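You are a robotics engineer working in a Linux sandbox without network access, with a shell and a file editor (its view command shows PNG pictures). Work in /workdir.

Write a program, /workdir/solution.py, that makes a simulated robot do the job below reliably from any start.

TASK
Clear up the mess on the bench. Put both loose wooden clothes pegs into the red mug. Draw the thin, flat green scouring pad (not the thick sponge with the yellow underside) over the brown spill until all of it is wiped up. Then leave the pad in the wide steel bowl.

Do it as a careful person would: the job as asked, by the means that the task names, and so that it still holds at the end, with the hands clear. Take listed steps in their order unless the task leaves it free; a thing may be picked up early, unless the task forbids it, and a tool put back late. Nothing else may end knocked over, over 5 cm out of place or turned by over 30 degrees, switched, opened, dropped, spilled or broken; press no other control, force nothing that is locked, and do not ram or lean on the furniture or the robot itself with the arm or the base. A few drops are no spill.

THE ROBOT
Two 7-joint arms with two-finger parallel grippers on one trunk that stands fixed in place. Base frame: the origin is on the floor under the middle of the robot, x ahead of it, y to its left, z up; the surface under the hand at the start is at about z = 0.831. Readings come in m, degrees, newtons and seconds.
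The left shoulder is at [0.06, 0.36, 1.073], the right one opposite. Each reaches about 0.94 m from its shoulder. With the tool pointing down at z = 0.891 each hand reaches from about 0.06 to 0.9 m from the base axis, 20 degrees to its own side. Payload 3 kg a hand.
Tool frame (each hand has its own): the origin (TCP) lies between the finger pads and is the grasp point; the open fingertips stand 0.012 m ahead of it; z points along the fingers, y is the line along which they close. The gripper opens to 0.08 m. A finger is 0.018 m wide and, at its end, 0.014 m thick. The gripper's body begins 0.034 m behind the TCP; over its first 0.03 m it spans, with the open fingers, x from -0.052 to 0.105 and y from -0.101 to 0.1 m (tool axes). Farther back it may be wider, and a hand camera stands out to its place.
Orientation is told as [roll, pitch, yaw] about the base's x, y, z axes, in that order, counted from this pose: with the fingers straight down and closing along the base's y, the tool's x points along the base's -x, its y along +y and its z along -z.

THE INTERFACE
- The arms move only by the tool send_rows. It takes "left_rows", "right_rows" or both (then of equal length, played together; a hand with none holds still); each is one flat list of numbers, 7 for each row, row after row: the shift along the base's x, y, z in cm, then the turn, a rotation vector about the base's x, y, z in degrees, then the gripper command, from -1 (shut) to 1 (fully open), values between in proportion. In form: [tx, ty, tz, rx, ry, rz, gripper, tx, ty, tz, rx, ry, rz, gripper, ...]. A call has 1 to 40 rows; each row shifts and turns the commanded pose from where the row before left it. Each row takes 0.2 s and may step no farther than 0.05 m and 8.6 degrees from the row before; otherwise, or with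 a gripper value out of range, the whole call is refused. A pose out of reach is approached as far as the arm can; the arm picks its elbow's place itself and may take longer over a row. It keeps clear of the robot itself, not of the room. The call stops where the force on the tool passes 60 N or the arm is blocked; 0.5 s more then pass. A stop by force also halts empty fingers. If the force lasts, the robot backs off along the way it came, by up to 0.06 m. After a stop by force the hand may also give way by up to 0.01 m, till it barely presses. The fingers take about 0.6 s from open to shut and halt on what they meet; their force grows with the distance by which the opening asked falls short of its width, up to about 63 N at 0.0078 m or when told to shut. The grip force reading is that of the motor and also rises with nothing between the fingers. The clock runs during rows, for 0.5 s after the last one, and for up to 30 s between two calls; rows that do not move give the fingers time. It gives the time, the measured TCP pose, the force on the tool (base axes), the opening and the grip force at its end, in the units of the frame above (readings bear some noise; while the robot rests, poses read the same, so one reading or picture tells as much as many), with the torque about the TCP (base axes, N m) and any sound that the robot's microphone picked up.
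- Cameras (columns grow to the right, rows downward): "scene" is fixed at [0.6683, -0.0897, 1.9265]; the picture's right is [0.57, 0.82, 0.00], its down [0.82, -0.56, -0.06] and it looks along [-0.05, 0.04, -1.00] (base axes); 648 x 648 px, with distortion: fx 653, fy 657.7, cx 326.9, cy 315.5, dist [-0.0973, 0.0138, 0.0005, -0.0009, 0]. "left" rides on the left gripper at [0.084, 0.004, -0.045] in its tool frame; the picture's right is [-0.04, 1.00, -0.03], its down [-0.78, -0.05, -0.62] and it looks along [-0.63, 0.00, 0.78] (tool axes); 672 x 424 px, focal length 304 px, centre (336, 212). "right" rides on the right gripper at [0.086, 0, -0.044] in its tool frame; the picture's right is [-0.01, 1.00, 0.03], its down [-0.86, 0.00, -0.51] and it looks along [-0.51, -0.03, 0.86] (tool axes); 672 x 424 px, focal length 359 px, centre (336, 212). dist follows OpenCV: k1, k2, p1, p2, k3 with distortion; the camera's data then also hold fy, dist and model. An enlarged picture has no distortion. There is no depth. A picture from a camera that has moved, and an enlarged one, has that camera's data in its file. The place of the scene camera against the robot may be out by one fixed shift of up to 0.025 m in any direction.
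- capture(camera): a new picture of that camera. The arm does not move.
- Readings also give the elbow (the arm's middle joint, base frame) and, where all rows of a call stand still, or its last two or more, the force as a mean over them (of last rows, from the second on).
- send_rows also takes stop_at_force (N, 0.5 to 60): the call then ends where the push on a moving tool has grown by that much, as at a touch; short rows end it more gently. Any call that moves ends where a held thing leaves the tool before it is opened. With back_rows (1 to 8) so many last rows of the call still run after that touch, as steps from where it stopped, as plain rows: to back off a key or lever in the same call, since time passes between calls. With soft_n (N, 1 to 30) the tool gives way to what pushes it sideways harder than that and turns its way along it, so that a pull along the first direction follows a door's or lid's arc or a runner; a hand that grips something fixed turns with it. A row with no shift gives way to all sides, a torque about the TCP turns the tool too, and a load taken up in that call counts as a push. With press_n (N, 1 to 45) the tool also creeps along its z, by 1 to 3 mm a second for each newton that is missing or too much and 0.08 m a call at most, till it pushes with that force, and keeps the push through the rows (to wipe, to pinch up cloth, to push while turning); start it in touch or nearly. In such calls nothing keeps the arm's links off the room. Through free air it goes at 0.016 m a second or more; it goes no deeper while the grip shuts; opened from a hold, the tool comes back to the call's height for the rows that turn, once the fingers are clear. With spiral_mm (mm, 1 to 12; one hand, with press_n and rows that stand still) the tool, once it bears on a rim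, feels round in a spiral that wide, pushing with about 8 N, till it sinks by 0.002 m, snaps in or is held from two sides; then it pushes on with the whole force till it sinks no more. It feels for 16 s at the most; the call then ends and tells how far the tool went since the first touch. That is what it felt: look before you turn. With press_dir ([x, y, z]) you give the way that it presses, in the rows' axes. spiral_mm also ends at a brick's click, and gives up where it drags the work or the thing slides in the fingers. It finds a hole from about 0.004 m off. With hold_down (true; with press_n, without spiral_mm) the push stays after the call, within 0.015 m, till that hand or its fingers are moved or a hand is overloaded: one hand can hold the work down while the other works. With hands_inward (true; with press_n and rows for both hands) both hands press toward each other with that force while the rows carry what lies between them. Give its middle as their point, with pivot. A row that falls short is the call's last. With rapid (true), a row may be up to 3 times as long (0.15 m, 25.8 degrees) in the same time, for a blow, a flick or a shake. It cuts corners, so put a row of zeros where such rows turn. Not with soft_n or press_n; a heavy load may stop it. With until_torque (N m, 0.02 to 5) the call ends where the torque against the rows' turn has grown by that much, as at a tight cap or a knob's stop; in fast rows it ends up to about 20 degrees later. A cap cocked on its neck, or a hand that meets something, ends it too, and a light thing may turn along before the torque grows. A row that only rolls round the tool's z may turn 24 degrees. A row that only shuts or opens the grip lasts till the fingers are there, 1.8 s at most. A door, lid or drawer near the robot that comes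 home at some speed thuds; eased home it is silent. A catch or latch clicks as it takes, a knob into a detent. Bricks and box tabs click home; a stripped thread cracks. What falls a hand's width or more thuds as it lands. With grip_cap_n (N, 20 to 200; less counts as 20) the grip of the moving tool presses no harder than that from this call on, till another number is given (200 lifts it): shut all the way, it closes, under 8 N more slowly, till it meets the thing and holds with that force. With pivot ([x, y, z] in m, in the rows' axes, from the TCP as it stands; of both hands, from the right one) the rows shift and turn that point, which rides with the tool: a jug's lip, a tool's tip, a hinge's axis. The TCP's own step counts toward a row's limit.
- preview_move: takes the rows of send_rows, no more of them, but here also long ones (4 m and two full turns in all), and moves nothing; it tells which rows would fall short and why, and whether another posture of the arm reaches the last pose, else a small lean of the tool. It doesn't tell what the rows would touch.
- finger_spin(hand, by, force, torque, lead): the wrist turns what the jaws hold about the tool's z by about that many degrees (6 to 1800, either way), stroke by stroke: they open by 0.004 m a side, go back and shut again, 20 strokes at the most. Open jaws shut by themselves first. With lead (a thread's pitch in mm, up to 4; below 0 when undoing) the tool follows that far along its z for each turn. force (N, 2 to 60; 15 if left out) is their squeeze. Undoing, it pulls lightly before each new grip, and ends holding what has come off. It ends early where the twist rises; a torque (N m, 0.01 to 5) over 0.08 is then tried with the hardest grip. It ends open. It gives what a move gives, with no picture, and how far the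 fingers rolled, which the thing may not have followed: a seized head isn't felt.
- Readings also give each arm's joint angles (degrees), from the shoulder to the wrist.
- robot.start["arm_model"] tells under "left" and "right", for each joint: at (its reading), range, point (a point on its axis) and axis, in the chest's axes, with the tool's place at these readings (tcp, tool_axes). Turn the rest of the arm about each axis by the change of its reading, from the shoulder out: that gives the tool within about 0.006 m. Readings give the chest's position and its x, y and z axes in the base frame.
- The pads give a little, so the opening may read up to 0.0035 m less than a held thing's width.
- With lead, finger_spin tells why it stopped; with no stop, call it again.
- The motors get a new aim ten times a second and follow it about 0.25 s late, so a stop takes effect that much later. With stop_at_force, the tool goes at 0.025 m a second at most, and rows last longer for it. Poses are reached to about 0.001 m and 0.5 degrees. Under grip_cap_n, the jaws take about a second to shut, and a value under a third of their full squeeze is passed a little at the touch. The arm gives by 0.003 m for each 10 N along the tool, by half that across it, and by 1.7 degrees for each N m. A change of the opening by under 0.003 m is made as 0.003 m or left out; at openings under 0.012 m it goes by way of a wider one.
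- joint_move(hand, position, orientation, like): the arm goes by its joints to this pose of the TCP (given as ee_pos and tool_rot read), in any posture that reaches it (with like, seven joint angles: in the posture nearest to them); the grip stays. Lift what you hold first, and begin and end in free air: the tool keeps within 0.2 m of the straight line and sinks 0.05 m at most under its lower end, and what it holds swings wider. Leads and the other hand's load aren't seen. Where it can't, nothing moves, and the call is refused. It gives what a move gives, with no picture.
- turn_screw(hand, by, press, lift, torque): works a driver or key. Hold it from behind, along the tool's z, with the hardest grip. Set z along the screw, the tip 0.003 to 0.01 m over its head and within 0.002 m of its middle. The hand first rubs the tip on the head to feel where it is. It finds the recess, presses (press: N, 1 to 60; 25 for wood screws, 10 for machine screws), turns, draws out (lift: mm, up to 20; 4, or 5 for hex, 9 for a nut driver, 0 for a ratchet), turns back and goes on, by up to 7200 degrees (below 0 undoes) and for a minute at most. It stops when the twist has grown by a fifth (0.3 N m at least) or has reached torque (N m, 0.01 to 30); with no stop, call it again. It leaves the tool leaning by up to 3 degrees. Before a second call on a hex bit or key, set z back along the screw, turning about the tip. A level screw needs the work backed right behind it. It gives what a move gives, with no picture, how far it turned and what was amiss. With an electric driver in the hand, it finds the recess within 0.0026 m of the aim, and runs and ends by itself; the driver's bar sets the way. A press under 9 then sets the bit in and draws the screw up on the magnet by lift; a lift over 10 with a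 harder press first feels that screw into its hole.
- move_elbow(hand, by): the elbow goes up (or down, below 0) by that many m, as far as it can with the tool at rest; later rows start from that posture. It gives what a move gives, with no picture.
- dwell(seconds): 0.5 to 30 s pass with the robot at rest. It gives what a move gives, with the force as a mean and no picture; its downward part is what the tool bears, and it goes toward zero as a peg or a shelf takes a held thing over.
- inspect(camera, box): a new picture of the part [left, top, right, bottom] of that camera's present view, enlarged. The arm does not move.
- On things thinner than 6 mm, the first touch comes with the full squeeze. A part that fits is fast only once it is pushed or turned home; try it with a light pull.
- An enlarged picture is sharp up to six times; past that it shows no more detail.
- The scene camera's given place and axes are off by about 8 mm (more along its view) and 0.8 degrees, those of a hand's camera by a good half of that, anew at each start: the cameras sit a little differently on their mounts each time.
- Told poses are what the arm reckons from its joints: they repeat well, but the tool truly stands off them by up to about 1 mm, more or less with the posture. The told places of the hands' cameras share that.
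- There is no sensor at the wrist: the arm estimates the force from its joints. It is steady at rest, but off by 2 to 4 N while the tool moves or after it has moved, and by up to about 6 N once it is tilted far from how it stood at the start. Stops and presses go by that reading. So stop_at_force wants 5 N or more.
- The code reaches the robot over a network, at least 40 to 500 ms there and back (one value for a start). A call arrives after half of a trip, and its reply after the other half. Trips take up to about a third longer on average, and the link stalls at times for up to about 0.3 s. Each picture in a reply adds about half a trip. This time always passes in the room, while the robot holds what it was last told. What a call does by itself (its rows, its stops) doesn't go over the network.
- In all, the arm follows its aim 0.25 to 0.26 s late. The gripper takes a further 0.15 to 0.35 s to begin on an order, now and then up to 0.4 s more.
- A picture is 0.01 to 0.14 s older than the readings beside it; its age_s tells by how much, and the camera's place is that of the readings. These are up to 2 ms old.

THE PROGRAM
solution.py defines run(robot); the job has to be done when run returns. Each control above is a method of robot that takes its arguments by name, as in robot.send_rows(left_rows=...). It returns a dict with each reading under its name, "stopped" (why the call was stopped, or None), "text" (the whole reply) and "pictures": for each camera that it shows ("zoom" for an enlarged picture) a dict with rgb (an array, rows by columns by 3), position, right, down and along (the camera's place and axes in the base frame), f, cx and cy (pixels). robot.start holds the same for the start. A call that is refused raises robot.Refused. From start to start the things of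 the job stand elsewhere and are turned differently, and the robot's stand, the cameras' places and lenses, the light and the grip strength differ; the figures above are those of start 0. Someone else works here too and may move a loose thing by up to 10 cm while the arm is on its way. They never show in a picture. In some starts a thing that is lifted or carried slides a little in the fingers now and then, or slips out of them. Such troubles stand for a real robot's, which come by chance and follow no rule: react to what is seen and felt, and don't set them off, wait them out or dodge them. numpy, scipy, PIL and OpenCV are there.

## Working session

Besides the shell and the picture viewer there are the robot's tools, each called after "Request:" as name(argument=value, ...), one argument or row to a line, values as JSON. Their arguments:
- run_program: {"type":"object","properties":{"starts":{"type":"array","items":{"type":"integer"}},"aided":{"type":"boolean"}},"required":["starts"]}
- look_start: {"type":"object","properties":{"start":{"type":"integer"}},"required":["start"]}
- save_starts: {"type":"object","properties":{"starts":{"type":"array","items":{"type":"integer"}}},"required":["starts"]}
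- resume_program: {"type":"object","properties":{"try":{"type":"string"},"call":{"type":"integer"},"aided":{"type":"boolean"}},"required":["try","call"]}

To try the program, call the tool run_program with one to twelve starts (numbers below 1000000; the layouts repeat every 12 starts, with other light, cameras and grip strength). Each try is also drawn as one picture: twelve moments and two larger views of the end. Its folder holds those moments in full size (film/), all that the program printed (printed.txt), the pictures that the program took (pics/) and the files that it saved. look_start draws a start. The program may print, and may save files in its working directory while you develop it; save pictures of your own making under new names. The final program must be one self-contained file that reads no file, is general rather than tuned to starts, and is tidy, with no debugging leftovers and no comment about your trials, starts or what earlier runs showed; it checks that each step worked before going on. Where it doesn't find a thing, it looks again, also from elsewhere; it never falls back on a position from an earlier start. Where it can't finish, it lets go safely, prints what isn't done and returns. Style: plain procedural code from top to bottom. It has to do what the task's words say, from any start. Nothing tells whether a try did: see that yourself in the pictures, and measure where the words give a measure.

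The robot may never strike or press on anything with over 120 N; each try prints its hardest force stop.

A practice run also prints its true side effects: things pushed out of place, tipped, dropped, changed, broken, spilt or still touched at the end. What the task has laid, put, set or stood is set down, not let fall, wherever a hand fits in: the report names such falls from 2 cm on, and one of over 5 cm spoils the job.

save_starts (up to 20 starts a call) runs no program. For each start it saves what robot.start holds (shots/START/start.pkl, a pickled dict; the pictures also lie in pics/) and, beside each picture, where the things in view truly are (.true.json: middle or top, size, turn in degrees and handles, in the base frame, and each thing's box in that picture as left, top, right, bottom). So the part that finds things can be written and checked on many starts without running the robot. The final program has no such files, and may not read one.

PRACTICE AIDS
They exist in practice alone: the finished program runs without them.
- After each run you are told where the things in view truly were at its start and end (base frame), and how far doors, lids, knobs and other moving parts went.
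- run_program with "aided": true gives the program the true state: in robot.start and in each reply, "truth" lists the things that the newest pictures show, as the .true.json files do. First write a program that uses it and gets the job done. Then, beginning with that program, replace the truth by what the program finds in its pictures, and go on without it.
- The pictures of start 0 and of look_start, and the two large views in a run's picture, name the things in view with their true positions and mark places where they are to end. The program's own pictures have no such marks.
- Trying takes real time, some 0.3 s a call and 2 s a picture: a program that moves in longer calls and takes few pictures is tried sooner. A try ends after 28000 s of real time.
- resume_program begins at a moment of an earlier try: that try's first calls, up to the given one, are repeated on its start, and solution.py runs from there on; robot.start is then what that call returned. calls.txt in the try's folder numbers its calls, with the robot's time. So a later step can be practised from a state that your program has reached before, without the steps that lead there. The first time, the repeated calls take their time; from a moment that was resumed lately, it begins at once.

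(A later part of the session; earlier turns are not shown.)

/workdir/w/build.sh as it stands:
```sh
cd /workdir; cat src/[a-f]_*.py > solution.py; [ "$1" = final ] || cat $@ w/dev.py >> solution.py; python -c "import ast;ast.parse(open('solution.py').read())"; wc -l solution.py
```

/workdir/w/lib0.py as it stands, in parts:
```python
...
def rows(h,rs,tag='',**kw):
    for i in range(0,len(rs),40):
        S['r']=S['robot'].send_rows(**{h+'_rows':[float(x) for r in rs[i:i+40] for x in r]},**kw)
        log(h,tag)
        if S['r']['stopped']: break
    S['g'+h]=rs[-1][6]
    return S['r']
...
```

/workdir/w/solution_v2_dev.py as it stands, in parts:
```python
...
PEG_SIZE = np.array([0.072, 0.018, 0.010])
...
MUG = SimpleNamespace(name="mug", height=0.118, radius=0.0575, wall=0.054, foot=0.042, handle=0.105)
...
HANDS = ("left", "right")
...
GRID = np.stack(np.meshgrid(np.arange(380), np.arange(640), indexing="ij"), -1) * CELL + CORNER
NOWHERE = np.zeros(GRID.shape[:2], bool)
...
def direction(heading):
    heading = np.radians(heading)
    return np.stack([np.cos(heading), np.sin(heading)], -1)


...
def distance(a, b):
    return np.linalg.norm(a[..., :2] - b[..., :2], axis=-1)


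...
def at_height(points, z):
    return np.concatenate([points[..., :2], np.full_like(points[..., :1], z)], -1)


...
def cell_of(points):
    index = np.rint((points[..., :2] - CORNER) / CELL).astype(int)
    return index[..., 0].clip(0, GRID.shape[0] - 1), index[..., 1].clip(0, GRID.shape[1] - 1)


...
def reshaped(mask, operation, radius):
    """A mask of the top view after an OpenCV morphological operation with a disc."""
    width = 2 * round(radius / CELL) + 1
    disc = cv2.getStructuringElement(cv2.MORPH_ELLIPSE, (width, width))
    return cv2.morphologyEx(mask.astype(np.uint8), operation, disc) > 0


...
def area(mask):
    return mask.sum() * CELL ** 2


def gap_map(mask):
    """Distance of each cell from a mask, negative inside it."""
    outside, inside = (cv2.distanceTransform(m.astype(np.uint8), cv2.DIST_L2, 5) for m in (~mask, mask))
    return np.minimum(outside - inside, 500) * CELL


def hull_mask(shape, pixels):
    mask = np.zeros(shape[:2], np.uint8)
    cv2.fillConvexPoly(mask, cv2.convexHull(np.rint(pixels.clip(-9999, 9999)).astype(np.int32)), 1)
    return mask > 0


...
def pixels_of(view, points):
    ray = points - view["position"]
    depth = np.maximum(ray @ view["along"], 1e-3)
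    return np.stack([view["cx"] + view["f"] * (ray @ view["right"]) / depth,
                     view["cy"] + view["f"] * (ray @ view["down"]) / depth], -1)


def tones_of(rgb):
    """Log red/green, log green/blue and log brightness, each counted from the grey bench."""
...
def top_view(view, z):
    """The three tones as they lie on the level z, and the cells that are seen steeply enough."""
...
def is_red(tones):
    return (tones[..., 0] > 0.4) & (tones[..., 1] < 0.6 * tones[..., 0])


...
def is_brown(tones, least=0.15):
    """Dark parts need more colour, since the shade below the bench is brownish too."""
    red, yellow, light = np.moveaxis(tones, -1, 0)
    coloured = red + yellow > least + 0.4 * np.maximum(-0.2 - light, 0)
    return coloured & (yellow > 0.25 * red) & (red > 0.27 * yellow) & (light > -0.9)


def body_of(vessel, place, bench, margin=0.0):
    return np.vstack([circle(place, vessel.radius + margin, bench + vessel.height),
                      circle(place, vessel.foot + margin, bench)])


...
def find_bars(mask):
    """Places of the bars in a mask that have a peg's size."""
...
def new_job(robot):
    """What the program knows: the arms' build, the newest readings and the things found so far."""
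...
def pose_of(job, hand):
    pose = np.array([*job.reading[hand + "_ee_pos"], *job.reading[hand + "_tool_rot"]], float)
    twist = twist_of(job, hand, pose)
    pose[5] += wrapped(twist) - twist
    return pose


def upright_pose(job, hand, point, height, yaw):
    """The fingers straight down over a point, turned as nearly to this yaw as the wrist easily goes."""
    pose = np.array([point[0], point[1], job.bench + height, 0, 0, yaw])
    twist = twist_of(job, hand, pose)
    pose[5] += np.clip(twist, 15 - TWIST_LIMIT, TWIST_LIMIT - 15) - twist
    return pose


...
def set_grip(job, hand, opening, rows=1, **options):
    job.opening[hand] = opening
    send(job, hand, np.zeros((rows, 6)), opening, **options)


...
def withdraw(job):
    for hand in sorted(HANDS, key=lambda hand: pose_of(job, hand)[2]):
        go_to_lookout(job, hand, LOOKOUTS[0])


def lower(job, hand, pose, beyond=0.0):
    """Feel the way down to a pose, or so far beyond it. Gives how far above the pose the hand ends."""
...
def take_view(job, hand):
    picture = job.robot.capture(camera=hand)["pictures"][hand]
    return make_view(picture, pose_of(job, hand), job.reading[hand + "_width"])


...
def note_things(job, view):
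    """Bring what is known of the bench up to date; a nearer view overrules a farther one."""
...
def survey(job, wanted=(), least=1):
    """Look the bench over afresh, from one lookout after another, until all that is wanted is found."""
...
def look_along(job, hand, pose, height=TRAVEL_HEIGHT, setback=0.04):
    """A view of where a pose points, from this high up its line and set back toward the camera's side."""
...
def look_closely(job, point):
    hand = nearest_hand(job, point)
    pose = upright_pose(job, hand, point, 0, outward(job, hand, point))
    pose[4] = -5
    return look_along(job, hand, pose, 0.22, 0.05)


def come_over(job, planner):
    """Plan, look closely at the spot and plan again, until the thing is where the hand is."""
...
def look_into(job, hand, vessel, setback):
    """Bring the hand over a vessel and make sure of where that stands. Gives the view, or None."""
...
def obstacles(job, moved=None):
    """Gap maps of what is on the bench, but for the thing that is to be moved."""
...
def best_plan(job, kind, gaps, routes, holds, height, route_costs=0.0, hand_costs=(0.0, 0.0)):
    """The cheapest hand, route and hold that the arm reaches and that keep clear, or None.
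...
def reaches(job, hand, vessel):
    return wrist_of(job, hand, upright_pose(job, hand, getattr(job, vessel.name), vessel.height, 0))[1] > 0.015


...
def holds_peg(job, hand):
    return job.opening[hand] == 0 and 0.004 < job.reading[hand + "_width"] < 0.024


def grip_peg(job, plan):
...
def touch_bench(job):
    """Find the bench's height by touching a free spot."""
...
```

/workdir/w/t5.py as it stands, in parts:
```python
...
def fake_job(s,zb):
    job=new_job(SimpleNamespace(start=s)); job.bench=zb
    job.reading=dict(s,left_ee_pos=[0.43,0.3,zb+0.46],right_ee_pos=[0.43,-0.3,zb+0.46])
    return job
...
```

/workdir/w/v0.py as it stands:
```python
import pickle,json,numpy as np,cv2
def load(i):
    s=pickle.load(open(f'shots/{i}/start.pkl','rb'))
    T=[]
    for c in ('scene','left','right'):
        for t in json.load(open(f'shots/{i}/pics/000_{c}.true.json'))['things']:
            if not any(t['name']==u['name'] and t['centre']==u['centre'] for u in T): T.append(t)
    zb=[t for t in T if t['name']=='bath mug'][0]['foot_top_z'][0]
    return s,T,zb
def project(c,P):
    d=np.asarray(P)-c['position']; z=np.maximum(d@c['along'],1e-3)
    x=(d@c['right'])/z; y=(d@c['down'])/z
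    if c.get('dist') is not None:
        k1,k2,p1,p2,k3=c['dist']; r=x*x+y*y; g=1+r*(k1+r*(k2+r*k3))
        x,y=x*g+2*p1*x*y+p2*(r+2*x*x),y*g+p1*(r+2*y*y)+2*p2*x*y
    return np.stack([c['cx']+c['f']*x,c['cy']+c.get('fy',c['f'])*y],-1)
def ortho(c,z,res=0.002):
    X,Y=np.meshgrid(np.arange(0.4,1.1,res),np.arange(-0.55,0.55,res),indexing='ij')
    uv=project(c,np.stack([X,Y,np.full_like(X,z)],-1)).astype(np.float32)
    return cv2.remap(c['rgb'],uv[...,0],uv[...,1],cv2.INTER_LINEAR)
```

View /workdir/w/tmp.png

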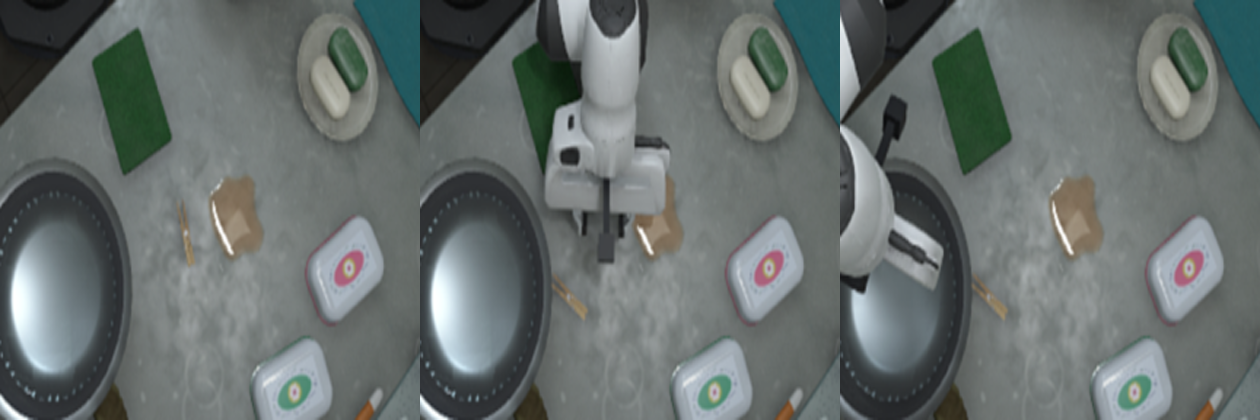

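```bash
cd /workdir && cat w/sub.py; cat > w/x_awk.py <<'EOF'


def run(robot):
    import pickle
    job = new_job(robot); out = []
    touch_bench(job)
    survey(job, ["pegs", "spill", "pad"])
    note_things(job, look_closely(job, GRID[job.spill].mean(0)))
    spill, pad = GRID[job.spill].mean(0), job.pad.copy()
    rng = np.random.default_rng(int(spill[0] * 1e5))
    def keep(tag, view, place):
        out.append(dict(tag=tag, view={k: v for k, v in view.items() if k != "tones"}, place=place, bench=job.bench,
                        mug=job.mug, bowl=job.bowl, top=job.top, spill=job.spill))
        pickle.dump(out, open("awk.pkl", "wb"))
    for _ in range(3):
        plan = come_over(job, plan_next_peg)
        if plan.kind == "grip" and grip_peg(job, plan):
            break
        survey(job, ["pegs"])
    hand = plan.hand
    if reaches(job, hand, MUG) and look_into(job, hand, MUG, 0.01):
        pose = upright_pose(job, hand, job.mug, MUG.height - 0.028, pose_of(job, hand)[5])
        lower(job, hand, pose)
        keep("inmug", take_view(job, hand), pose_of(job, hand))
    gaps = obstacles(job); gaps.flat = gaps.spill = gap_map(NOWHERE)
    for tag, spot, h in (("spill0", spill + 0.012 * direction(rng.uniform(120, 240)), 0), ("spill4", spill + 0.04 * direction(rng.uniform(90, 270)), 0),
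                      ("spill6", spill + 0.06 * direction(rng.uniform(90, 270)), 0), ("pad", pad[:2], 0.008)):
        holds = [(0, turn, plan.poses[0, 4], 0.04, rng.uniform(0, 2)) for turn in range(0, 360, 15)]
        down = best_plan(job, "lay", gaps, [[np.array([*spot, 0])]], holds, h, hand_costs=[0 if k == hand else np.inf for k in HANDS])
        if down is None:
            continue
        if not holds_peg(job, hand):
            break
        lower(job, hand, down.poses[0], beyond=0.01)
        set_grip(job, hand, 0.046)
        place = down.poses[0, [0, 1, 5]]
        keep(tag + "_over", look_along(job, hand, down.poses[0]), place)
        keep(tag + "_close", look_closely(job, place), place)
        withdraw(job)
        for k in HANDS:
            keep(tag + "_" + k, take_view(job, k), place)
        down.opening = 0.046
        grip_peg(job, down)
    set_grip(job, hand, 0.046)
    withdraw(job)
EOF
cp solution.py w/solution_v2_dev.py; sh w/build.sh w/x_awk.py
```

```text
def sub(f,a,b):
    p='/workdir/src/'+[n for n in __import__('os').listdir('/workdir/src') if n.startswith(f+'_')][0]
    s=open(p).read(); assert s.count(a)==1,(f,s.count(a),a[:60]); open(p,'w').write(s.replace(a,b))
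1155 solution.py
```

Request:
run_program(
  starts=[1,12,15,26,34,47],
  aided=true,
)

```text
start 1: the program ran to its end; ended at 121 s after 50 calls; force stops 0; side effects: scourer was laid on the spill, not wiped over it; picture: runs/011_start1/film.png
truly, at the start (base frame, m): clothes peg middle [0.626, 0.069, 0.834], turned -157.0 degrees; bath mug middle [0.544, 0.214, 0.887], turned 64.0 degrees; clothes peg middle [0.532, -0.121, 0.834], turned -154.0 degrees; scouring pad middle [0.678, -0.025, 0.833]; steel bowl middle [0.701, -0.348, 0.875], turned 178.0 degrees; peg jaw middle [0.53, -0.128, 0.833], turned to -0.0 degrees (shut 0.0, open 14.0); peg jaw middle [0.624, 0.062, 0.833], turned to -0.0 degrees (shut 0.0, open 14.0); soap box lid middle [0.658, 0.387, 0.842], turned 160.0 degrees
truly, at the end (base frame, m): clothes peg middle [0.626, 0.069, 0.834], turned -157.0 degrees; bath mug middle [0.544, 0.214, 0.887], turned 64.0 degrees; clothes peg middle [0.677, -0.024, 0.843], turned -149.0 degrees; scouring pad middle [0.677, -0.023, 0.833]; steel bowl middle [0.701, -0.348, 0.875], turned 178.0 degrees
truly, parts that move: peg jaw turns from 0 (shut) to 14 (open) degrees: -0 at the start, -0 to -0 on the way, -0 at the end; peg jaw turns from 0 (shut) to 14 (open) degrees: -0 at the start, -0 to -0 on the way, -0 at the end; peg jaw turns from 0 (shut) to 14 (open) degrees: -0 at the start, -0 to -0 on the way, -0 at the end; top bench chest drawer slides from 0 (shut) to 535 (open) mm: -0 at the start, -0 to -0 on the way, -0 at the end; right bench cupboard door turns from 0 (shut) to 108 (open) degrees: 0 at the start, 0 to 0 on the way, 0 at the end; second bench chest drawer slides from 0 (shut) to 535 (open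) mm: 0 at the start, 0 to 0 on the way, 0 at the end; peg jaw turns from 0 (shut) to 14 (open) degrees: -0 at the start, -0 to -0 on the way, -0 at the end; peg jaw turns from 0 (shut) to 14 (open) degrees: -0 at the start, -0 to -0 on the way, -0 at the end

start 12: the program ran to its end; ended at 121 s after 53 calls; force stops 0; side effects: scourer was laid on the spill, not wiped over it; picture: runs/011_start12/film.png
truly, at the start (base frame, m): clothes peg middle [0.747, 0.051, 0.836], turned -52.0 degrees; bath mug middle [0.623, 0.251, 0.89], turned -62.0 degrees; clothes peg middle [0.523, -0.107, 0.836], turned 70.0 degrees; scouring pad middle [0.678, -0.107, 0.836]; steel bowl middle [0.723, -0.365, 0.877], turned -180.0 degrees; peg jaw middle [0.519, -0.101, 0.836], turned to -0.0 degrees (shut 0.0, open 14.0); soap box lid middle [0.599, 0.404, 0.845], turned -180.0 degrees
truly, at the end (base frame, m): clothes peg middle [0.684, -0.097, 0.845], turned -120.0 degrees; bath mug middle [0.623, 0.251, 0.89], turned -62.0 degrees; clothes peg middle [0.523, -0.107, 0.836], turned 70.0 degrees; scouring pad middle [0.677, -0.106, 0.836]; steel bowl middle [0.723, -0.365, 0.877], turned -180.0 degrees
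truly, parts that move: peg jaw turns from 0 (shut) to 14 (open) degrees: -0 at the start, -0 to -0 on the way, -0 at the end; peg jaw turns from 0 (shut) to 14 (open) degrees: -0 at the start, -0 to -0 on the way, -0 at the end; peg jaw turns from 0 (shut) to 14 (open) degrees: -0 at the start, -0 to -0 on the way, -0 at the end; right bench cupboard door turns from 0 (shut) to 108 (open) degrees: 0 at the start, 0 to 0 on the way, 0 at the end; peg jaw turns from 0 (shut) to 14 (open) degrees: -0 at the start, -0 to -0 on the way, -0 at the end; peg jaw turns from 0 (shut) to 14 (open) degrees: -0 at the start, -0 to -0 on the way, -0 at the end; peg jaw turns from 0 (shut) to 14 (open) degrees: -0 at the start, -0 to -0 on the way, -0 at the end; peg jaw turns from 0 (shut) to 14 (open) degrees: -0 at the start, -0 to -0 on the way, -0 at the end

start 15: the program ran to its end; ended at 181 s after 67 calls; force stops 0; side effects: scourer was laid on the spill, not wiped over it; picture: runs/011_start15/film.png
truly, at the start (base frame, m): clothes peg middle [0.803, -0.112, 0.837], turned -24.0 degrees; bath mug middle [0.657, 0.231, 0.89], turned -154.0 degrees; clothes peg middle [0.599, 0.105, 0.837], turned -9.0 degrees; scouring pad middle [0.625, -0.089, 0.836]; steel bowl middle [0.711, -0.325, 0.878], turned 177.0 degrees
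truly, at the end (base frame, m): clothes peg middle [0.823, 0.008, 0.839], turned 27.0 degrees; bath mug middle [0.657, 0.231, 0.89], turned -154.0 degrees; clothes peg middle [0.599, 0.105, 0.837], turned -9.0 degrees; scouring pad middle [0.625, -0.089, 0.836]; steel bowl middle [0.711, -0.325, 0.878], turned 177.0 degrees
truly, parts that move: peg jaw turns from 0 (shut) to 14 (open) degrees: -0 at the start, -0 to -0 on the way, -0 at the end; peg jaw turns from 0 (shut) to 14 (open) degrees: -0 at the start, -0 to -0 on the way, -0 at the end; top bench chest drawer slides from 0 (shut) to 535 (open) mm: -0 at the start, -0 to -0 on the way, -0 at the end; soap dispenser pump slides from 0 (shut) to 13 (open) mm: -0 at the start, -0 to -0 on the way, -0 at the end; peg jaw turns from 0 (shut) to 14 (open) degrees: -0 at the start, -0 to -0 on the way, -0 at the end; peg jaw turns from 0 (shut) to 14 (open) degrees: -0 at the start, -0 to -0 on the way, -0 at the end; peg jaw turns from 0 (shut) to 14 (open) degrees: -0 at the start, -0 to -0 on the way, -0 at the end; peg jaw turns from 0 (shut) to 14 (open) degrees: -0 at the start, -0 to -0 on the way, -0 at the end

start 26: the program ran to its end; ended at 122 s after 49 calls; force stops 0; side effects: scourer was laid on the spill, not wiped over it; picture: runs/011_start26/film.png
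truly, at the start (base frame, m): clothes peg middle [0.692, 0.088, 0.832], turned -1.0 degrees; bath mug middle [0.589, 0.301, 0.885], turned -95.0 degrees; clothes peg middle [0.535, -0.055, 0.832], turned 107.0 degrees; scouring pad middle [0.683, -0.071, 0.831]; steel bowl middle [0.753, -0.29, 0.873], turned -175.0 degrees; peg jaw middle [0.528, -0.052, 0.831], turned to -0.0 degrees (shut 0.0, open 14.0); bar of soap middle [0.822, 0.25, 0.843], turned -172.0 degrees; bar of soap middle [0.814, 0.301, 0.843], turned -177.0 degrees; peg jaw middle [0.697, 0.093, 0.831], turned to -0.0 degrees (shut 0.0, open 14.0); soap saucer middle [0.818, 0.276, 0.833], turned -175.0 degrees
truly, at the end (base frame, m): clothes peg middle [0.682, -0.067, 0.841], turned -60.0 degrees; bath mug middle [0.589, 0.301, 0.885], turned -95.0 degrees; clothes peg middle [0.535, -0.055, 0.832], turned 107.0 degrees; scouring pad middle [0.687, -0.069, 0.831]; steel bowl middle [0.753, -0.29, 0.873], turned -175.0 degrees
truly, parts that move: peg jaw turns from 0 (shut) to 14 (open) degrees: -0 at the start, -0 to -0 on the way, -0 at the end; peg jaw turns from 0 (shut) to 14 (open) degrees: -0 at the start, -0 to -0 on the way, -0 at the end; peg jaw turns from 0 (shut) to 14 (open) degrees: -0 at the start, -0 to -0 on the way, -0 at the end; right bench cupboard door turns from 0 (shut) to 108 (open) degrees: 0 at the start, 0 to 0 on the way, 0 at the end; top bench chest drawer slides from 0 (shut) to 535 (open) mm: 0 at the start, 0 to 0 on the way, 0 at the end; peg jaw turns from 0 (shut) to 14 (open) degrees: -0 at the start, -0 to -0 on the way, -0 at the end; peg jaw turns from 0 (shut) to 14 (open) degrees: -0 at the start, -0 to -0 on the way, -0 at the end; peg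 jaw turns from 0 (shut) to 14 (open) degrees: -0 at the start, -0 to -0 on the way, -0 at the end

start 34: the program ran to its end; ended at 140 s after 49 calls; force stops 0; side effects: scourer was laid on the spill, not wiped over it; picture: runs/011_start34/film.png
truly, at the start (base frame, m): clothes peg middle [0.639, 0.167, 0.836], turned -133.0 degrees; bath mug middle [0.6, 0.289, 0.889], turned -37.0 degrees; clothes peg middle [0.745, 0.143, 0.836], turned 84.0 degrees; scouring pad middle [0.642, -0.054, 0.835]; steel bowl middle [0.72, -0.287, 0.877], turned -177.0 degrees; peg jaw middle [0.64, 0.16, 0.835], turned to -0.0 degrees (shut 0.0, open 14.0); peg jaw middle [0.74, 0.148, 0.835], turned to -0.0 degrees (shut 0.0, open 14.0)
truly, at the end (base frame, m): clothes peg middle [0.639, 0.167, 0.836], turned -133.0 degrees; bath mug middle [0.6, 0.289, 0.889], turned -37.0 degrees; clothes peg middle [0.8, -0.081, 0.836], turned 7.0 degrees; scouring pad middle [0.642, -0.054, 0.835]; steel bowl middle [0.72, -0.287, 0.877], turned -177.0 degrees
truly, parts that move: peg jaw turns from 0 (shut) to 14 (open) degrees: -0 at the start, -0 to -0 on the way, -0 at the end; peg jaw turns from 0 (shut) to 14 (open) degrees: -0 at the start, -0 to -0 on the way, -0 at the end; top bench chest drawer slides from 0 (shut) to 535 (open) mm: -0 at the start, -0 to -0 on the way, -0 at the end; peg jaw turns from 0 (shut) to 14 (open) degrees: -0 at the start, -0 to -0 on the way, -0 at the end; peg jaw turns from 0 (shut) to 14 (open) degrees: -0 at the start, -0 to -0 on the way, -0 at the end; peg jaw turns from 0 (shut) to 14 (open) degrees: -0 at the start, -0 to -0 on the way, -0 at the end; peg jaw turns from 0 (shut) to 14 (open)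 degrees: -0 at the start, -0 to -0 on the way, -0 at the end; peg jaw turns from 0 (shut) to 14 (open) degrees: -0 at the start, -0 to -0 on the way, -0 at the end

start 47: the program ran to its end; ended at 168 s after 79 calls; force stops 0; side effects: scourer was laid on the spill, not wiped over it; picture: runs/011_start47/film.png
truly, at the start (base frame, m): clothes peg middle [0.497, 0.19, 0.847], turned -161.0 degrees; bath mug middle [0.636, 0.254, 0.9], turned -175.0 degrees; clothes peg middle [0.524, 0.266, 0.847], turned -144.0 degrees; scouring pad middle [0.616, -0.031, 0.846]; steel bowl middle [0.727, -0.265, 0.888], turned -177.0 degrees; peg jaw middle [0.523, 0.259, 0.846], turned to -0.0 degrees (shut 0.0, open 14.0); peg jaw middle [0.495, 0.183, 0.846], turned to -0.0 degrees (shut 0.0, open 14.0); soap box lid middle [0.612, 0.483, 0.855], turned -121.0 degrees
truly, at the end (base frame, m): clothes peg middle [0.624, -0.042, 0.856], turned 61.0 degrees; bath mug middle [0.636, 0.254, 0.9], turned -175.0 degrees; clothes peg middle [0.524, 0.266, 0.847], turned -144.0 degrees; scouring pad middle [0.616, -0.032, 0.846]; steel bowl middle [0.727, -0.265, 0.888], turned -177.0 degrees
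truly, parts that move: peg jaw turns from 0 (shut) to 14 (open) degrees: -0 at the start, -0 to -0 on the way, -0 at the end; peg jaw turns from 0 (shut) to 14 (open) degrees: -0 at the start, -0 to -0 on the way, -0 at the end; right bench cupboard door turns from 0 (shut) to 108 (open) degrees: 0 at the start, 0 to 0 on the way, 0 at the end; top bench chest drawer slides from 0 (shut) to 535 (open) mm: -0 at the start, -0 to -0 on the way, -0 at the end; peg jaw turns from 0 (shut) to 14 (open) degrees: -0 at the start, -0 to -0 on the way, -0 at the end; peg jaw turns from 0 (shut) to 14 (open) degrees: -0 at the start, -0 to -0 on the way, -0 at the end; peg jaw turns from 0 (shut) to 14 (open) degrees: -0 at the start, -0 to -0 on the way, -0 at the end; peg jaw turns from 0 (shut) to 14 (open) degrees: -0 at the start, -0 to -0 on the way, -0 at the end
```

```bash
cd /workdir && cp w/solution_v2_dev.py solution.py; cat > w/t11.py <<'EOF'
import sys; sys.path.insert(0,'w')
from t5 import *
def awk():
    for i in (1,12,15,26,34,47):
        for r in pickle.load(open(f'runs/011_start{i}/awk.pkl','rb')):
            r['view']['tones']=tones_of(r['view']['rgb']); r['i']=i; yield r
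def crop(v,z,c,half=0.09,n=150):
    g=np.stack(np.meshgrid(np.linspace(-half,half,n),np.linspace(-half,half,n),indexing='ij'),-1)+c[:2]
    return cv2.remap(v['rgb'],pixels_of(v,at_height(g,z)).astype(np.float32),None,cv2.INTER_LINEAR)[...,::-1]
if __name__=='__main__':
    R=list(awk()); rows=[]
    tags=['spill0_left','spill0_close','spill0_over','spill4_left','spill4_close','spill6_left','spill6_close','pad_left','pad_close']
    for i in (1,12,15,26,34,47):
        d={r['tag']:r for r in R if r['i']==i}
        rows.append(np.hstack([crop(d[t]['view'],d[t]['bench']+0.007,d[t]['place']) if t in d else np.zeros((150,150,3),np.uint8) for t in tags]))
    cv2.imwrite('w/tmp.png',np.vstack(rows))
    cv2.imwrite('w/tmp2.png',np.hstack([cv2.resize(r['view']['rgb'][...,::-1],(224,141),interpolation=cv2.INTER_AREA) for r in R if r['tag']=='inmug']))
EOF
python w/t11.py
```

```text
(no output)
```

View /workdir/w/tmp.png

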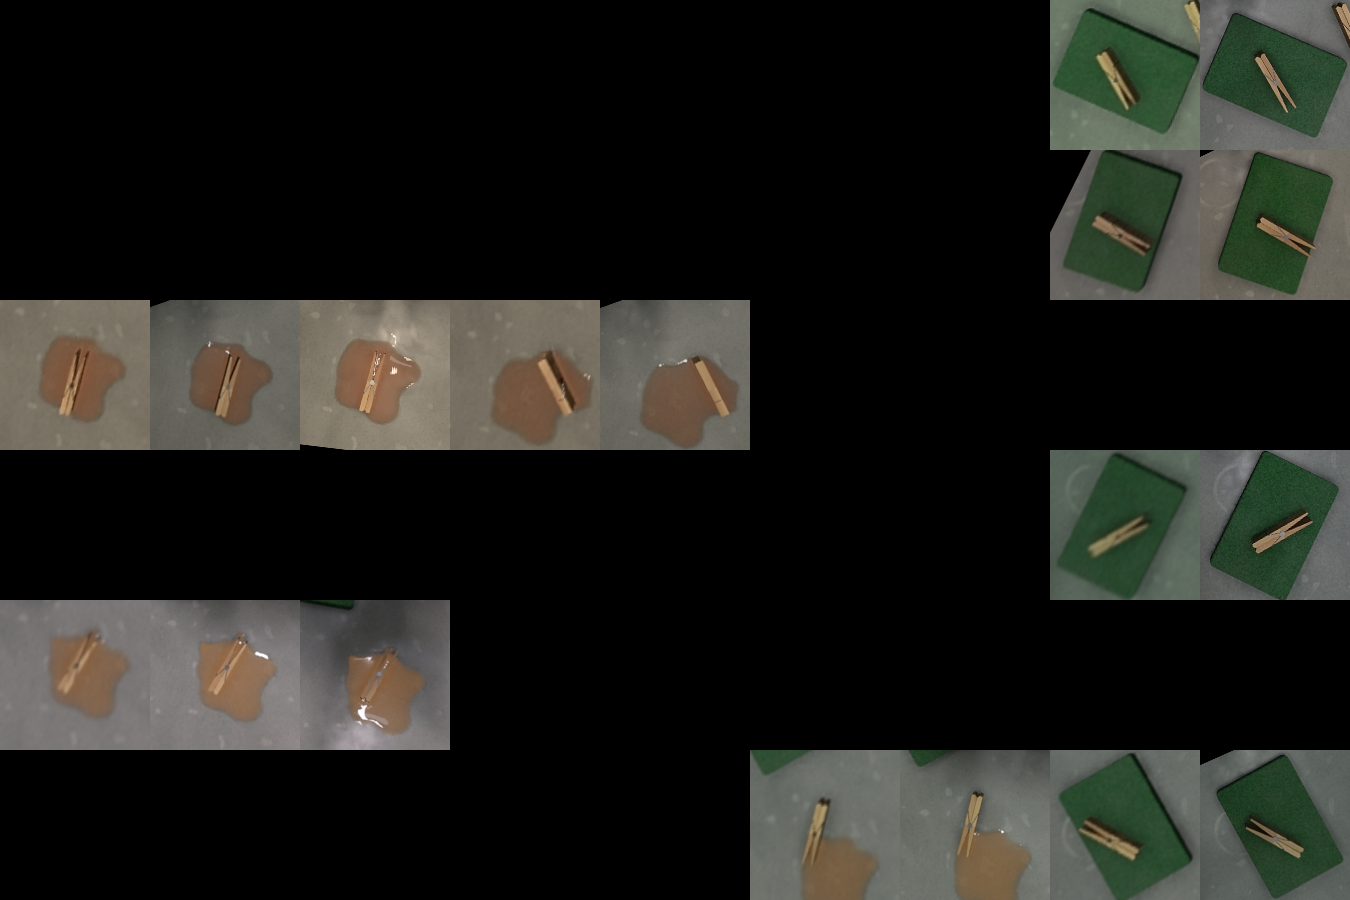

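View /workdir/w/tmp2.png

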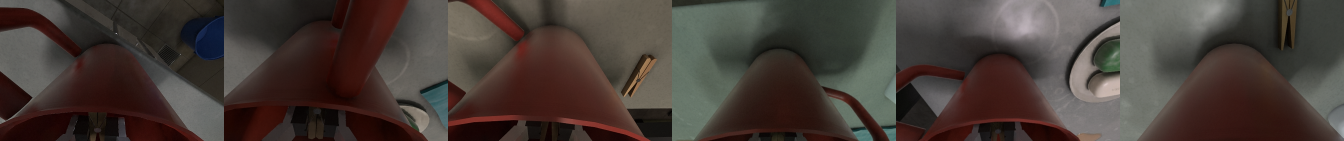

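```bash
cd /workdir && for s in 15 34; do echo == $s; grep -v "find_\|note_things\|@" runs/011_start$s/log.txt | tail -22 | sed 's/STOP stopped in row/STOP/; s/the force on the tool changed.*//; s/\b0\././g; s/j7=[-0-9.]*//' | cut -c1-200; done
```

```text
== 15
 lower(left [.843 -.029 .846 .000 37 -195] .0100) -> .0010
 #47 l t=125.3 n=1 [.844 -.029 .848] [.2, 37.1, 165.2] F[.3, .2, -.1] w=.0458 g=.1   
 #48 l t=127.4 n=1 [.844 -.029 .848] [.2, 37.1, 165.2] F[.6, .1, .2] w=.0119 g=23.6  ['grip_cap_n'] 
grip_peg() -> True
 #49 l t=129.5 n=8 [.833 -.030 1.013] [-.3, 36.9, 170.5] F[.8, 1.0, -.7] w=.0 g=18.8   STOP 7 (left hand): the held thing left the tool; the commanded pose is now the measured one
 #50 l t=131.0 n=3 [.815 -.032 .985] [.1, 37.0, -179.8] F[.6, -.2, -.3] w=.0 g=18.8   
 #51 l t=136.6 n=24 [.815 -.031 .865] [.1, 36.9, 179.7] F[1.4, .3, .2] w=.0 g=18.8  ['stop_at_force'] 
 #52 l t=138.4 n=10 [.815 -.032 .859] [.1, 36.9, 179.7] F[.6, .2, -1.0] w=.0 g=19.2  ['stop_at_force'] STOP 5 (left hand): 
lower(left [.815 -.031 .846 .000 37 -180]) -> .0134
#53 l t=139.8 n=1 [.816 -.032 .859] [.1, 37.0, 179.7] F[.6, .1, -1.1] w=.046 g=.0   
#54 l t=142.2 n=8 [.722 -.031 1.012] [.2, 37.2, -179.8] F[.2, -.7, -.3] w=.046 g=.1   
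#56 l t=148.9 n=28 [.430 .298 1.301] [-.5, -4.3, -.1] F[-1.5, .4, -.4] w=.046 g=.1   
#57 r t=152.7 n=15 [.752 -.059 1.052] [.0, -5.0, 23.2] F[-1.7, -2.1, -2.5] w=.0801 g=.1   
#59 r t=156.8 n=15 [.430 -.299 1.301] [.3, -4.0, .1] F[-.3, -1.1, -1.9] w=.0801 g=.1   
  #62 l t=164.3 n=28 [.816 -.032 1.012] [.0, 37.1, -179.7] F[-.4, -.2, -.8] w=.046 g=.0   
  #63 l t=165.4 n=2 [.815 -.031 .985] [.2, 37.3, 179.9] F[.5, -.1, -.1] w=.046 g=.0   
  #64 l t=171.0 n=24 [.815 -.031 .865] [.0, 36.7, 179.8] F[1.1, 1.0, .6] w=.046 g=.1  ['stop_at_force'] 
  #65 l t=172.8 n=10 [.815 -.032 .859] [-.2, 36.7, 179.7] F[-.5, .9, 1.1] w=.046 g=.1  ['stop_at_force'] STOP 5 (left hand): 
 lower(left [.815 -.031 .846 .000 37 -180] .0100) -> .0132
grip_peg() -> False
#66 l t=173.8 n=1 [.815 -.032 .859] [-.1, 36.7, 179.8] F[-.3, .7, 1.1] w=.046 g=.0   
#67 l t=181.0 n=32 [.429 .300 1.300] [-.2, -3.8, .3] F[-1.6, -.3, 1.1] w=.046 g=.0   
== 34
 #27 l t=72.8 n=7 [.616 .282 .921] [.3, .1, -96.0] F[1.7, .6, 1.0] w=.0119 g=38.9  ['stop_at_force'] 
lower(left [.616 .282 .921 .000 .000 -96]) -> .0000
 #29 l t=78.7 n=20 [.805 .014 1.012] [-.1, 9.2, 150.3] F[1.5, .9, .7] w=.0119 g=39.0   
 #30 l t=80.2 n=2 [.808 .011 .985] [.0, 9.0, 149.9] F[2.0, .0, .3] w=.0119 g=39.0   
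 #31 l t=86.2 n=25 [.813 .011 .864] [.0, 9.0, 149.8] F[.9, .0, .1] w=.0119 g=38.9  ['stop_at_force'] 
 #32 l t=89.0 n=10 [.813 .011 .846] [.0, 8.9, 149.8] F[2.4, -.5, .1] w=.0119 g=39.0  ['stop_at_force'] STOP 9 (left hand): 
lower(left [.812 .010 .844 .000 9 -210]) -> .0017
#33 l t=90.6 n=1 [.813 .011 .846] [.0, 8.9, 149.8] F[2.3, -.3, -.1] w=.0458 g=.0   
#34 l t=92.8 n=6 [.805 .013 1.011] [.0, 9.0, 149.9] F[1.8, .1, .8] w=.0458 g=.0   
#36 l t=100.2 n=28 [.748 .039 1.052] [.1, -5.3, -24.5] F[2.0, .5, 1.2] w=.0458 g=.1   
#38 l t=105.1 n=15 [.431 .300 1.300] [-.1, -3.7, -.1] F[2.3, -1.1, .2] w=.0458 g=.1   
  #41 l t=114.2 n=32 [.805 .015 1.013] [.0, 9.0, 149.8] F[2.4, .9, 2.0] w=.0458 g=.1   
  #42 l t=115.6 n=2 [.809 .012 .985] [.0, 9.1, 150.0] F[2.0, .0, .8] w=.0458 g=.1   
  #43 l t=121.6 n=25 [.811 .009 .865] [.0, 9.1, 150.0] F[1.0, .1, .3] w=.0458 g=.1  ['stop_at_force'] 
  #44 l t=124.7 n=11 [.813 .010 .845] [.0, 9.0, 150.0] F[1.4, 1.3, .5] w=.0458 g=.0  ['stop_at_force'] STOP 10 (left hand): 
 lower(left [.812 .010 .844 .000 9 -210] .0100) -> .0004
 #45 l t=125.9 n=1 [.813 .010 .846] [.0, 9.1, 150.0] F[2.0, 1.6, .8] w=.0458 g=.1   
 #46 l t=128.0 n=1 [.813 .010 .845] [.0, 9.0, 150.0] F[1.9, 1.6, .7] w=.0 g=30.2  ['grip_cap_n'] 
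 #47 l t=129.9 n=1 [.813 .010 .845] [.0, 9.0, 150.0] F[2.0, 1.6, .7] w=.0458 g=.1   
grip_peg() -> False
#48 l t=131.2 n=1 [.813 .010 .845] [.0, 9.0, 150.0] F[2.0, 1.6, .7] w=.0458 g=.1   
#49 l t=139.5 n=36 [.431 .301 1.303] [.0, -4.2, .1] F[2.3, .4, -.2] w=.0458 g=.1   
```

```bash
cd /workdir && cat > w/t12.py <<'EOF'
import sys; sys.path.insert(0,'w')
from t11 import *
s0=v0.load(0)[0]
for r in awk():
    v=r['view']
    if r['tag']=='inmug':
        out=[]
        for d in ((0,0),(0.05,0),(-0.05,0),(0,0.05),(0,-0.05)):
            m=hull_mask(v['free'].shape,pixels_of(v,body_of(MUG,r['mug'][:2]+d,r['bench'])))&(v['free']>0)
            out.append(is_red(v['tones'])[m].mean())
        print(r['i'],'inmug',np.array(out)); continue
    job=fake_job(s0,r['bench']); job.top=r['top']; job.mug=r['mug']; job.bowl=r['bowl']
    note_things(job,v)
    print(r['i'],r['tag'],[p.round(3).tolist() for p in job.pegs if distance(p,r['place'])<0.04],'pad',job.pad is not None,'spill',round(area(job.spill)*1e4),end=' | ' if 'right' not in r['tag'] else '\n')
EOF
python w/t12.py
```

```text
1 inmug [0.757 0.853 0.303 0.573 0.452]
1 pad_over [[0.687, -0.028, 30.937]] pad True spill 31 | 1 pad_close [[0.688, -0.028, 30.758]] pad True spill 62 | 1 pad_left [[0.685, -0.038, 29.698]] pad True spill 60 | 1 pad_right [[0.685, -0.028, 30.674]] pad True spill 61
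12 inmug [0.65  0.617 0.327 0.368 0.707]
12 pad_over [[0.681, -0.103, 59.447]] pad True spill 0 | 12 pad_close [[0.696, -0.093, 60.758]] pad True spill 63 | 12 pad_left [[0.694, -0.109, 60.222]] pad False spill 62 | 12 pad_right [[0.696, -0.092, 60.021]] pad True spill 62
15 inmug [0.579 0.258 0.936 0.512 0.218]
15 spill0_over [] pad False spill 0 | 15 spill0_close [] pad False spill 51 | 15 spill0_left [] pad True spill 67 | 15 spill0_right [] pad True spill 62
15 spill4_over [] pad False spill 86 | 15 spill4_close [] pad False spill 84 | 15 spill4_left [] pad True spill 81 | 15 spill4_right [] pad True spill 85
26 inmug [0.538 0.968 0.141 0.357 0.199]
26 pad_over [[0.695, -0.074, -61.007]] pad True spill 63 | 26 pad_close [[0.698, -0.062, -60.134]] pad True spill 67 | 26 pad_left [[0.702, -0.078, -60.582]] pad True spill 62 | 26 pad_right [[0.7, -0.058, -59.957]] pad True spill 65
34 inmug [0.761 0.229 0.509 0.205 0.942]
34 spill0_over [] pad True spill 50 | 34 spill0_close [] pad False spill 61 | 34 spill0_left [] pad True spill 68 | 34 spill0_right [] pad True spill 61
47 inmug [0.487 0.831 0.151 0.435 0.203]
47 spill6_over [] pad False spill 69 | 47 spill6_close [] pad False spill 69 | 47 spill6_left [] pad True spill 69 | 47 spill6_right [] pad True spill 60
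47 pad_over [[0.617, -0.047, 61.516]] pad True spill 0 | 47 pad_close [[0.638, -0.042, 60.768]] pad True spill 50 | 47 pad_left [[0.64, -0.059, 62.294]] pad False spill 73 | 47 pad_right [[0.635, -0.048, 60.526]] pad True spill 65
```

```bash
cd /workdir && cat > w/t13.py <<'EOF'
import sys; sys.path.insert(0,'w')
from t11 import *
def peg_in_spill(view,bench,spill):
    tones, seen = top_view(view, bench + 0.7 * PEG_SIZE[2])
    brown = reshaped(is_brown(tones) & seen, cv2.MORPH_CLOSE, 0.004) & (gap_map(spill) < PEG_SIZE[0])
    light = tones[..., 2].copy()
    pool = reshaped(brown, cv2.MORPH_OPEN, 0.014)
    liquid = np.median(tones[pool],0)
    odd = np.abs(tones - liquid).max(-1) > 0.06
    glint = reshaped(~is_brown(tones, 0.6 * liquid[:2].sum()) & (light > liquid[2] - 0.1), cv2.MORPH_DILATE, 0.002)
    mask = brown & (~pool | odd & ~glint)
    return reshaped(mask, cv2.MORPH_CLOSE, 0.004)
tiles=[]
for r in awk():
    if 'spill' not in r['tag']: continue
    v=r['view']; m=peg_in_spill(v,r['bench'],r['spill']); i,j=cell_of(r['place'])
    bars=find_bars(m); print(r['i'],r['tag'],r['place'],bars)
    a=crop(v,r['bench']+0.007,r['place'],n=160); b=cv2.resize(m[i-45:i+45,j-45:j+45].astype(np.uint8)*255,(160,160))
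    tiles.append(np.vstack([a,np.dstack([b]*3)]))
cv2.imwrite('w/tmp.png',np.vstack([np.hstack(tiles[:8]),np.hstack(tiles[8:16])]))
for r in awk():
    v=r['view']
    if r['tag']=='inmug':
        out=[]
        for d in ((0,0),(0.07,0),(-0.07,0),(0,0.07),(0,-0.07)):
            m=hull_mask(v['free'].shape,pixels_of(v,body_of(MUG,r['mug'][:2]+d,r['bench']))); red=v['tones'][...,0]>0.15; f=v['free']>0
            out.append((m&red&f).sum()/((m|red)&f).sum())
        print(r['i'],'inmug',np.array(out),hull_mask(v['free'].shape,pixels_of(v,body_of(MUG,r['mug'],r['bench'])))[f].mean())
EOF
python w/t13.py
```

```text
15 spill0_over [   0.843   -0.029 -195.   ] [array([  0.85 ,  -0.033, -14.057]), array([  0.863,  -0.01 , -28.691])]
15 spill0_close [   0.843   -0.029 -195.   ] [array([  0.855,  -0.028, -13.747])]
15 spill0_left [   0.843   -0.029 -195.   ] [array([  0.853,  -0.029, -16.086])]
15 spill0_right [   0.843   -0.029 -195.   ] [array([  0.856,  -0.033, -10.519])]
15 spill4_over [   0.815   -0.031 -180.   ] [array([ 0.827,  0.009, 30.942]), array([  0.842,  -0.022, -85.419])]
15 spill4_close [   0.815   -0.031 -180.   ] [array([ 0.829,  0.011, 27.434])]
15 spill4_left [   0.815   -0.031 -180.   ] [array([ 0.824,  0.009, 26.544])]
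15 spill4_right [   0.815   -0.031 -180.   ] [array([ 0.833,  0.008, 26.925])]
34 spill0_over [   0.812    0.01  -210.   ] [array([ 0.848,  0.018, 36.942]), array([ 0.804,  0.038, 66.16 ])]
34 spill0_close [   0.812    0.01  -210.   ] [array([  0.801,   0.014, -27.85 ])]
34 spill0_left [   0.812    0.01  -210.   ] [array([  0.802,   0.014, -29.725])]
34 spill0_right [   0.812    0.01  -210.   ] [array([  0.798,   0.006, -27.526])]
47 spill6_over [  0.775   0.022 -15.   ] [array([  0.777,   0.017, -12.664])]
47 spill6_close [  0.775   0.022 -15.   ] [array([  0.776,   0.018, -11.363])]
47 spill6_left [  0.775   0.022 -15.   ] [array([  0.783,   0.012, -10.8  ])]
47 spill6_right [  0.775   0.022 -15.   ] [array([  0.776,   0.007, -17.476])]
1 inmug [0.717 0.151 0.349 0.211 0.361] 0.29017325287132567
12 inmug [0.724 0.219 0.234 0.467 0.243] 0.4036987663725428
15 inmug [0.805 0.434 0.105 0.271 0.206] 0.369206051241275
26 inmug [0.815 0.119 0.238 0.252 0.175] 0.21350213563592785
34 inmug [0.749 0.131 0.307 0.25  0.12 ] 0.21611429564665385
47 inmug [0.858 0.193 0.338 0.288 0.168] 0.3105156777543945
```

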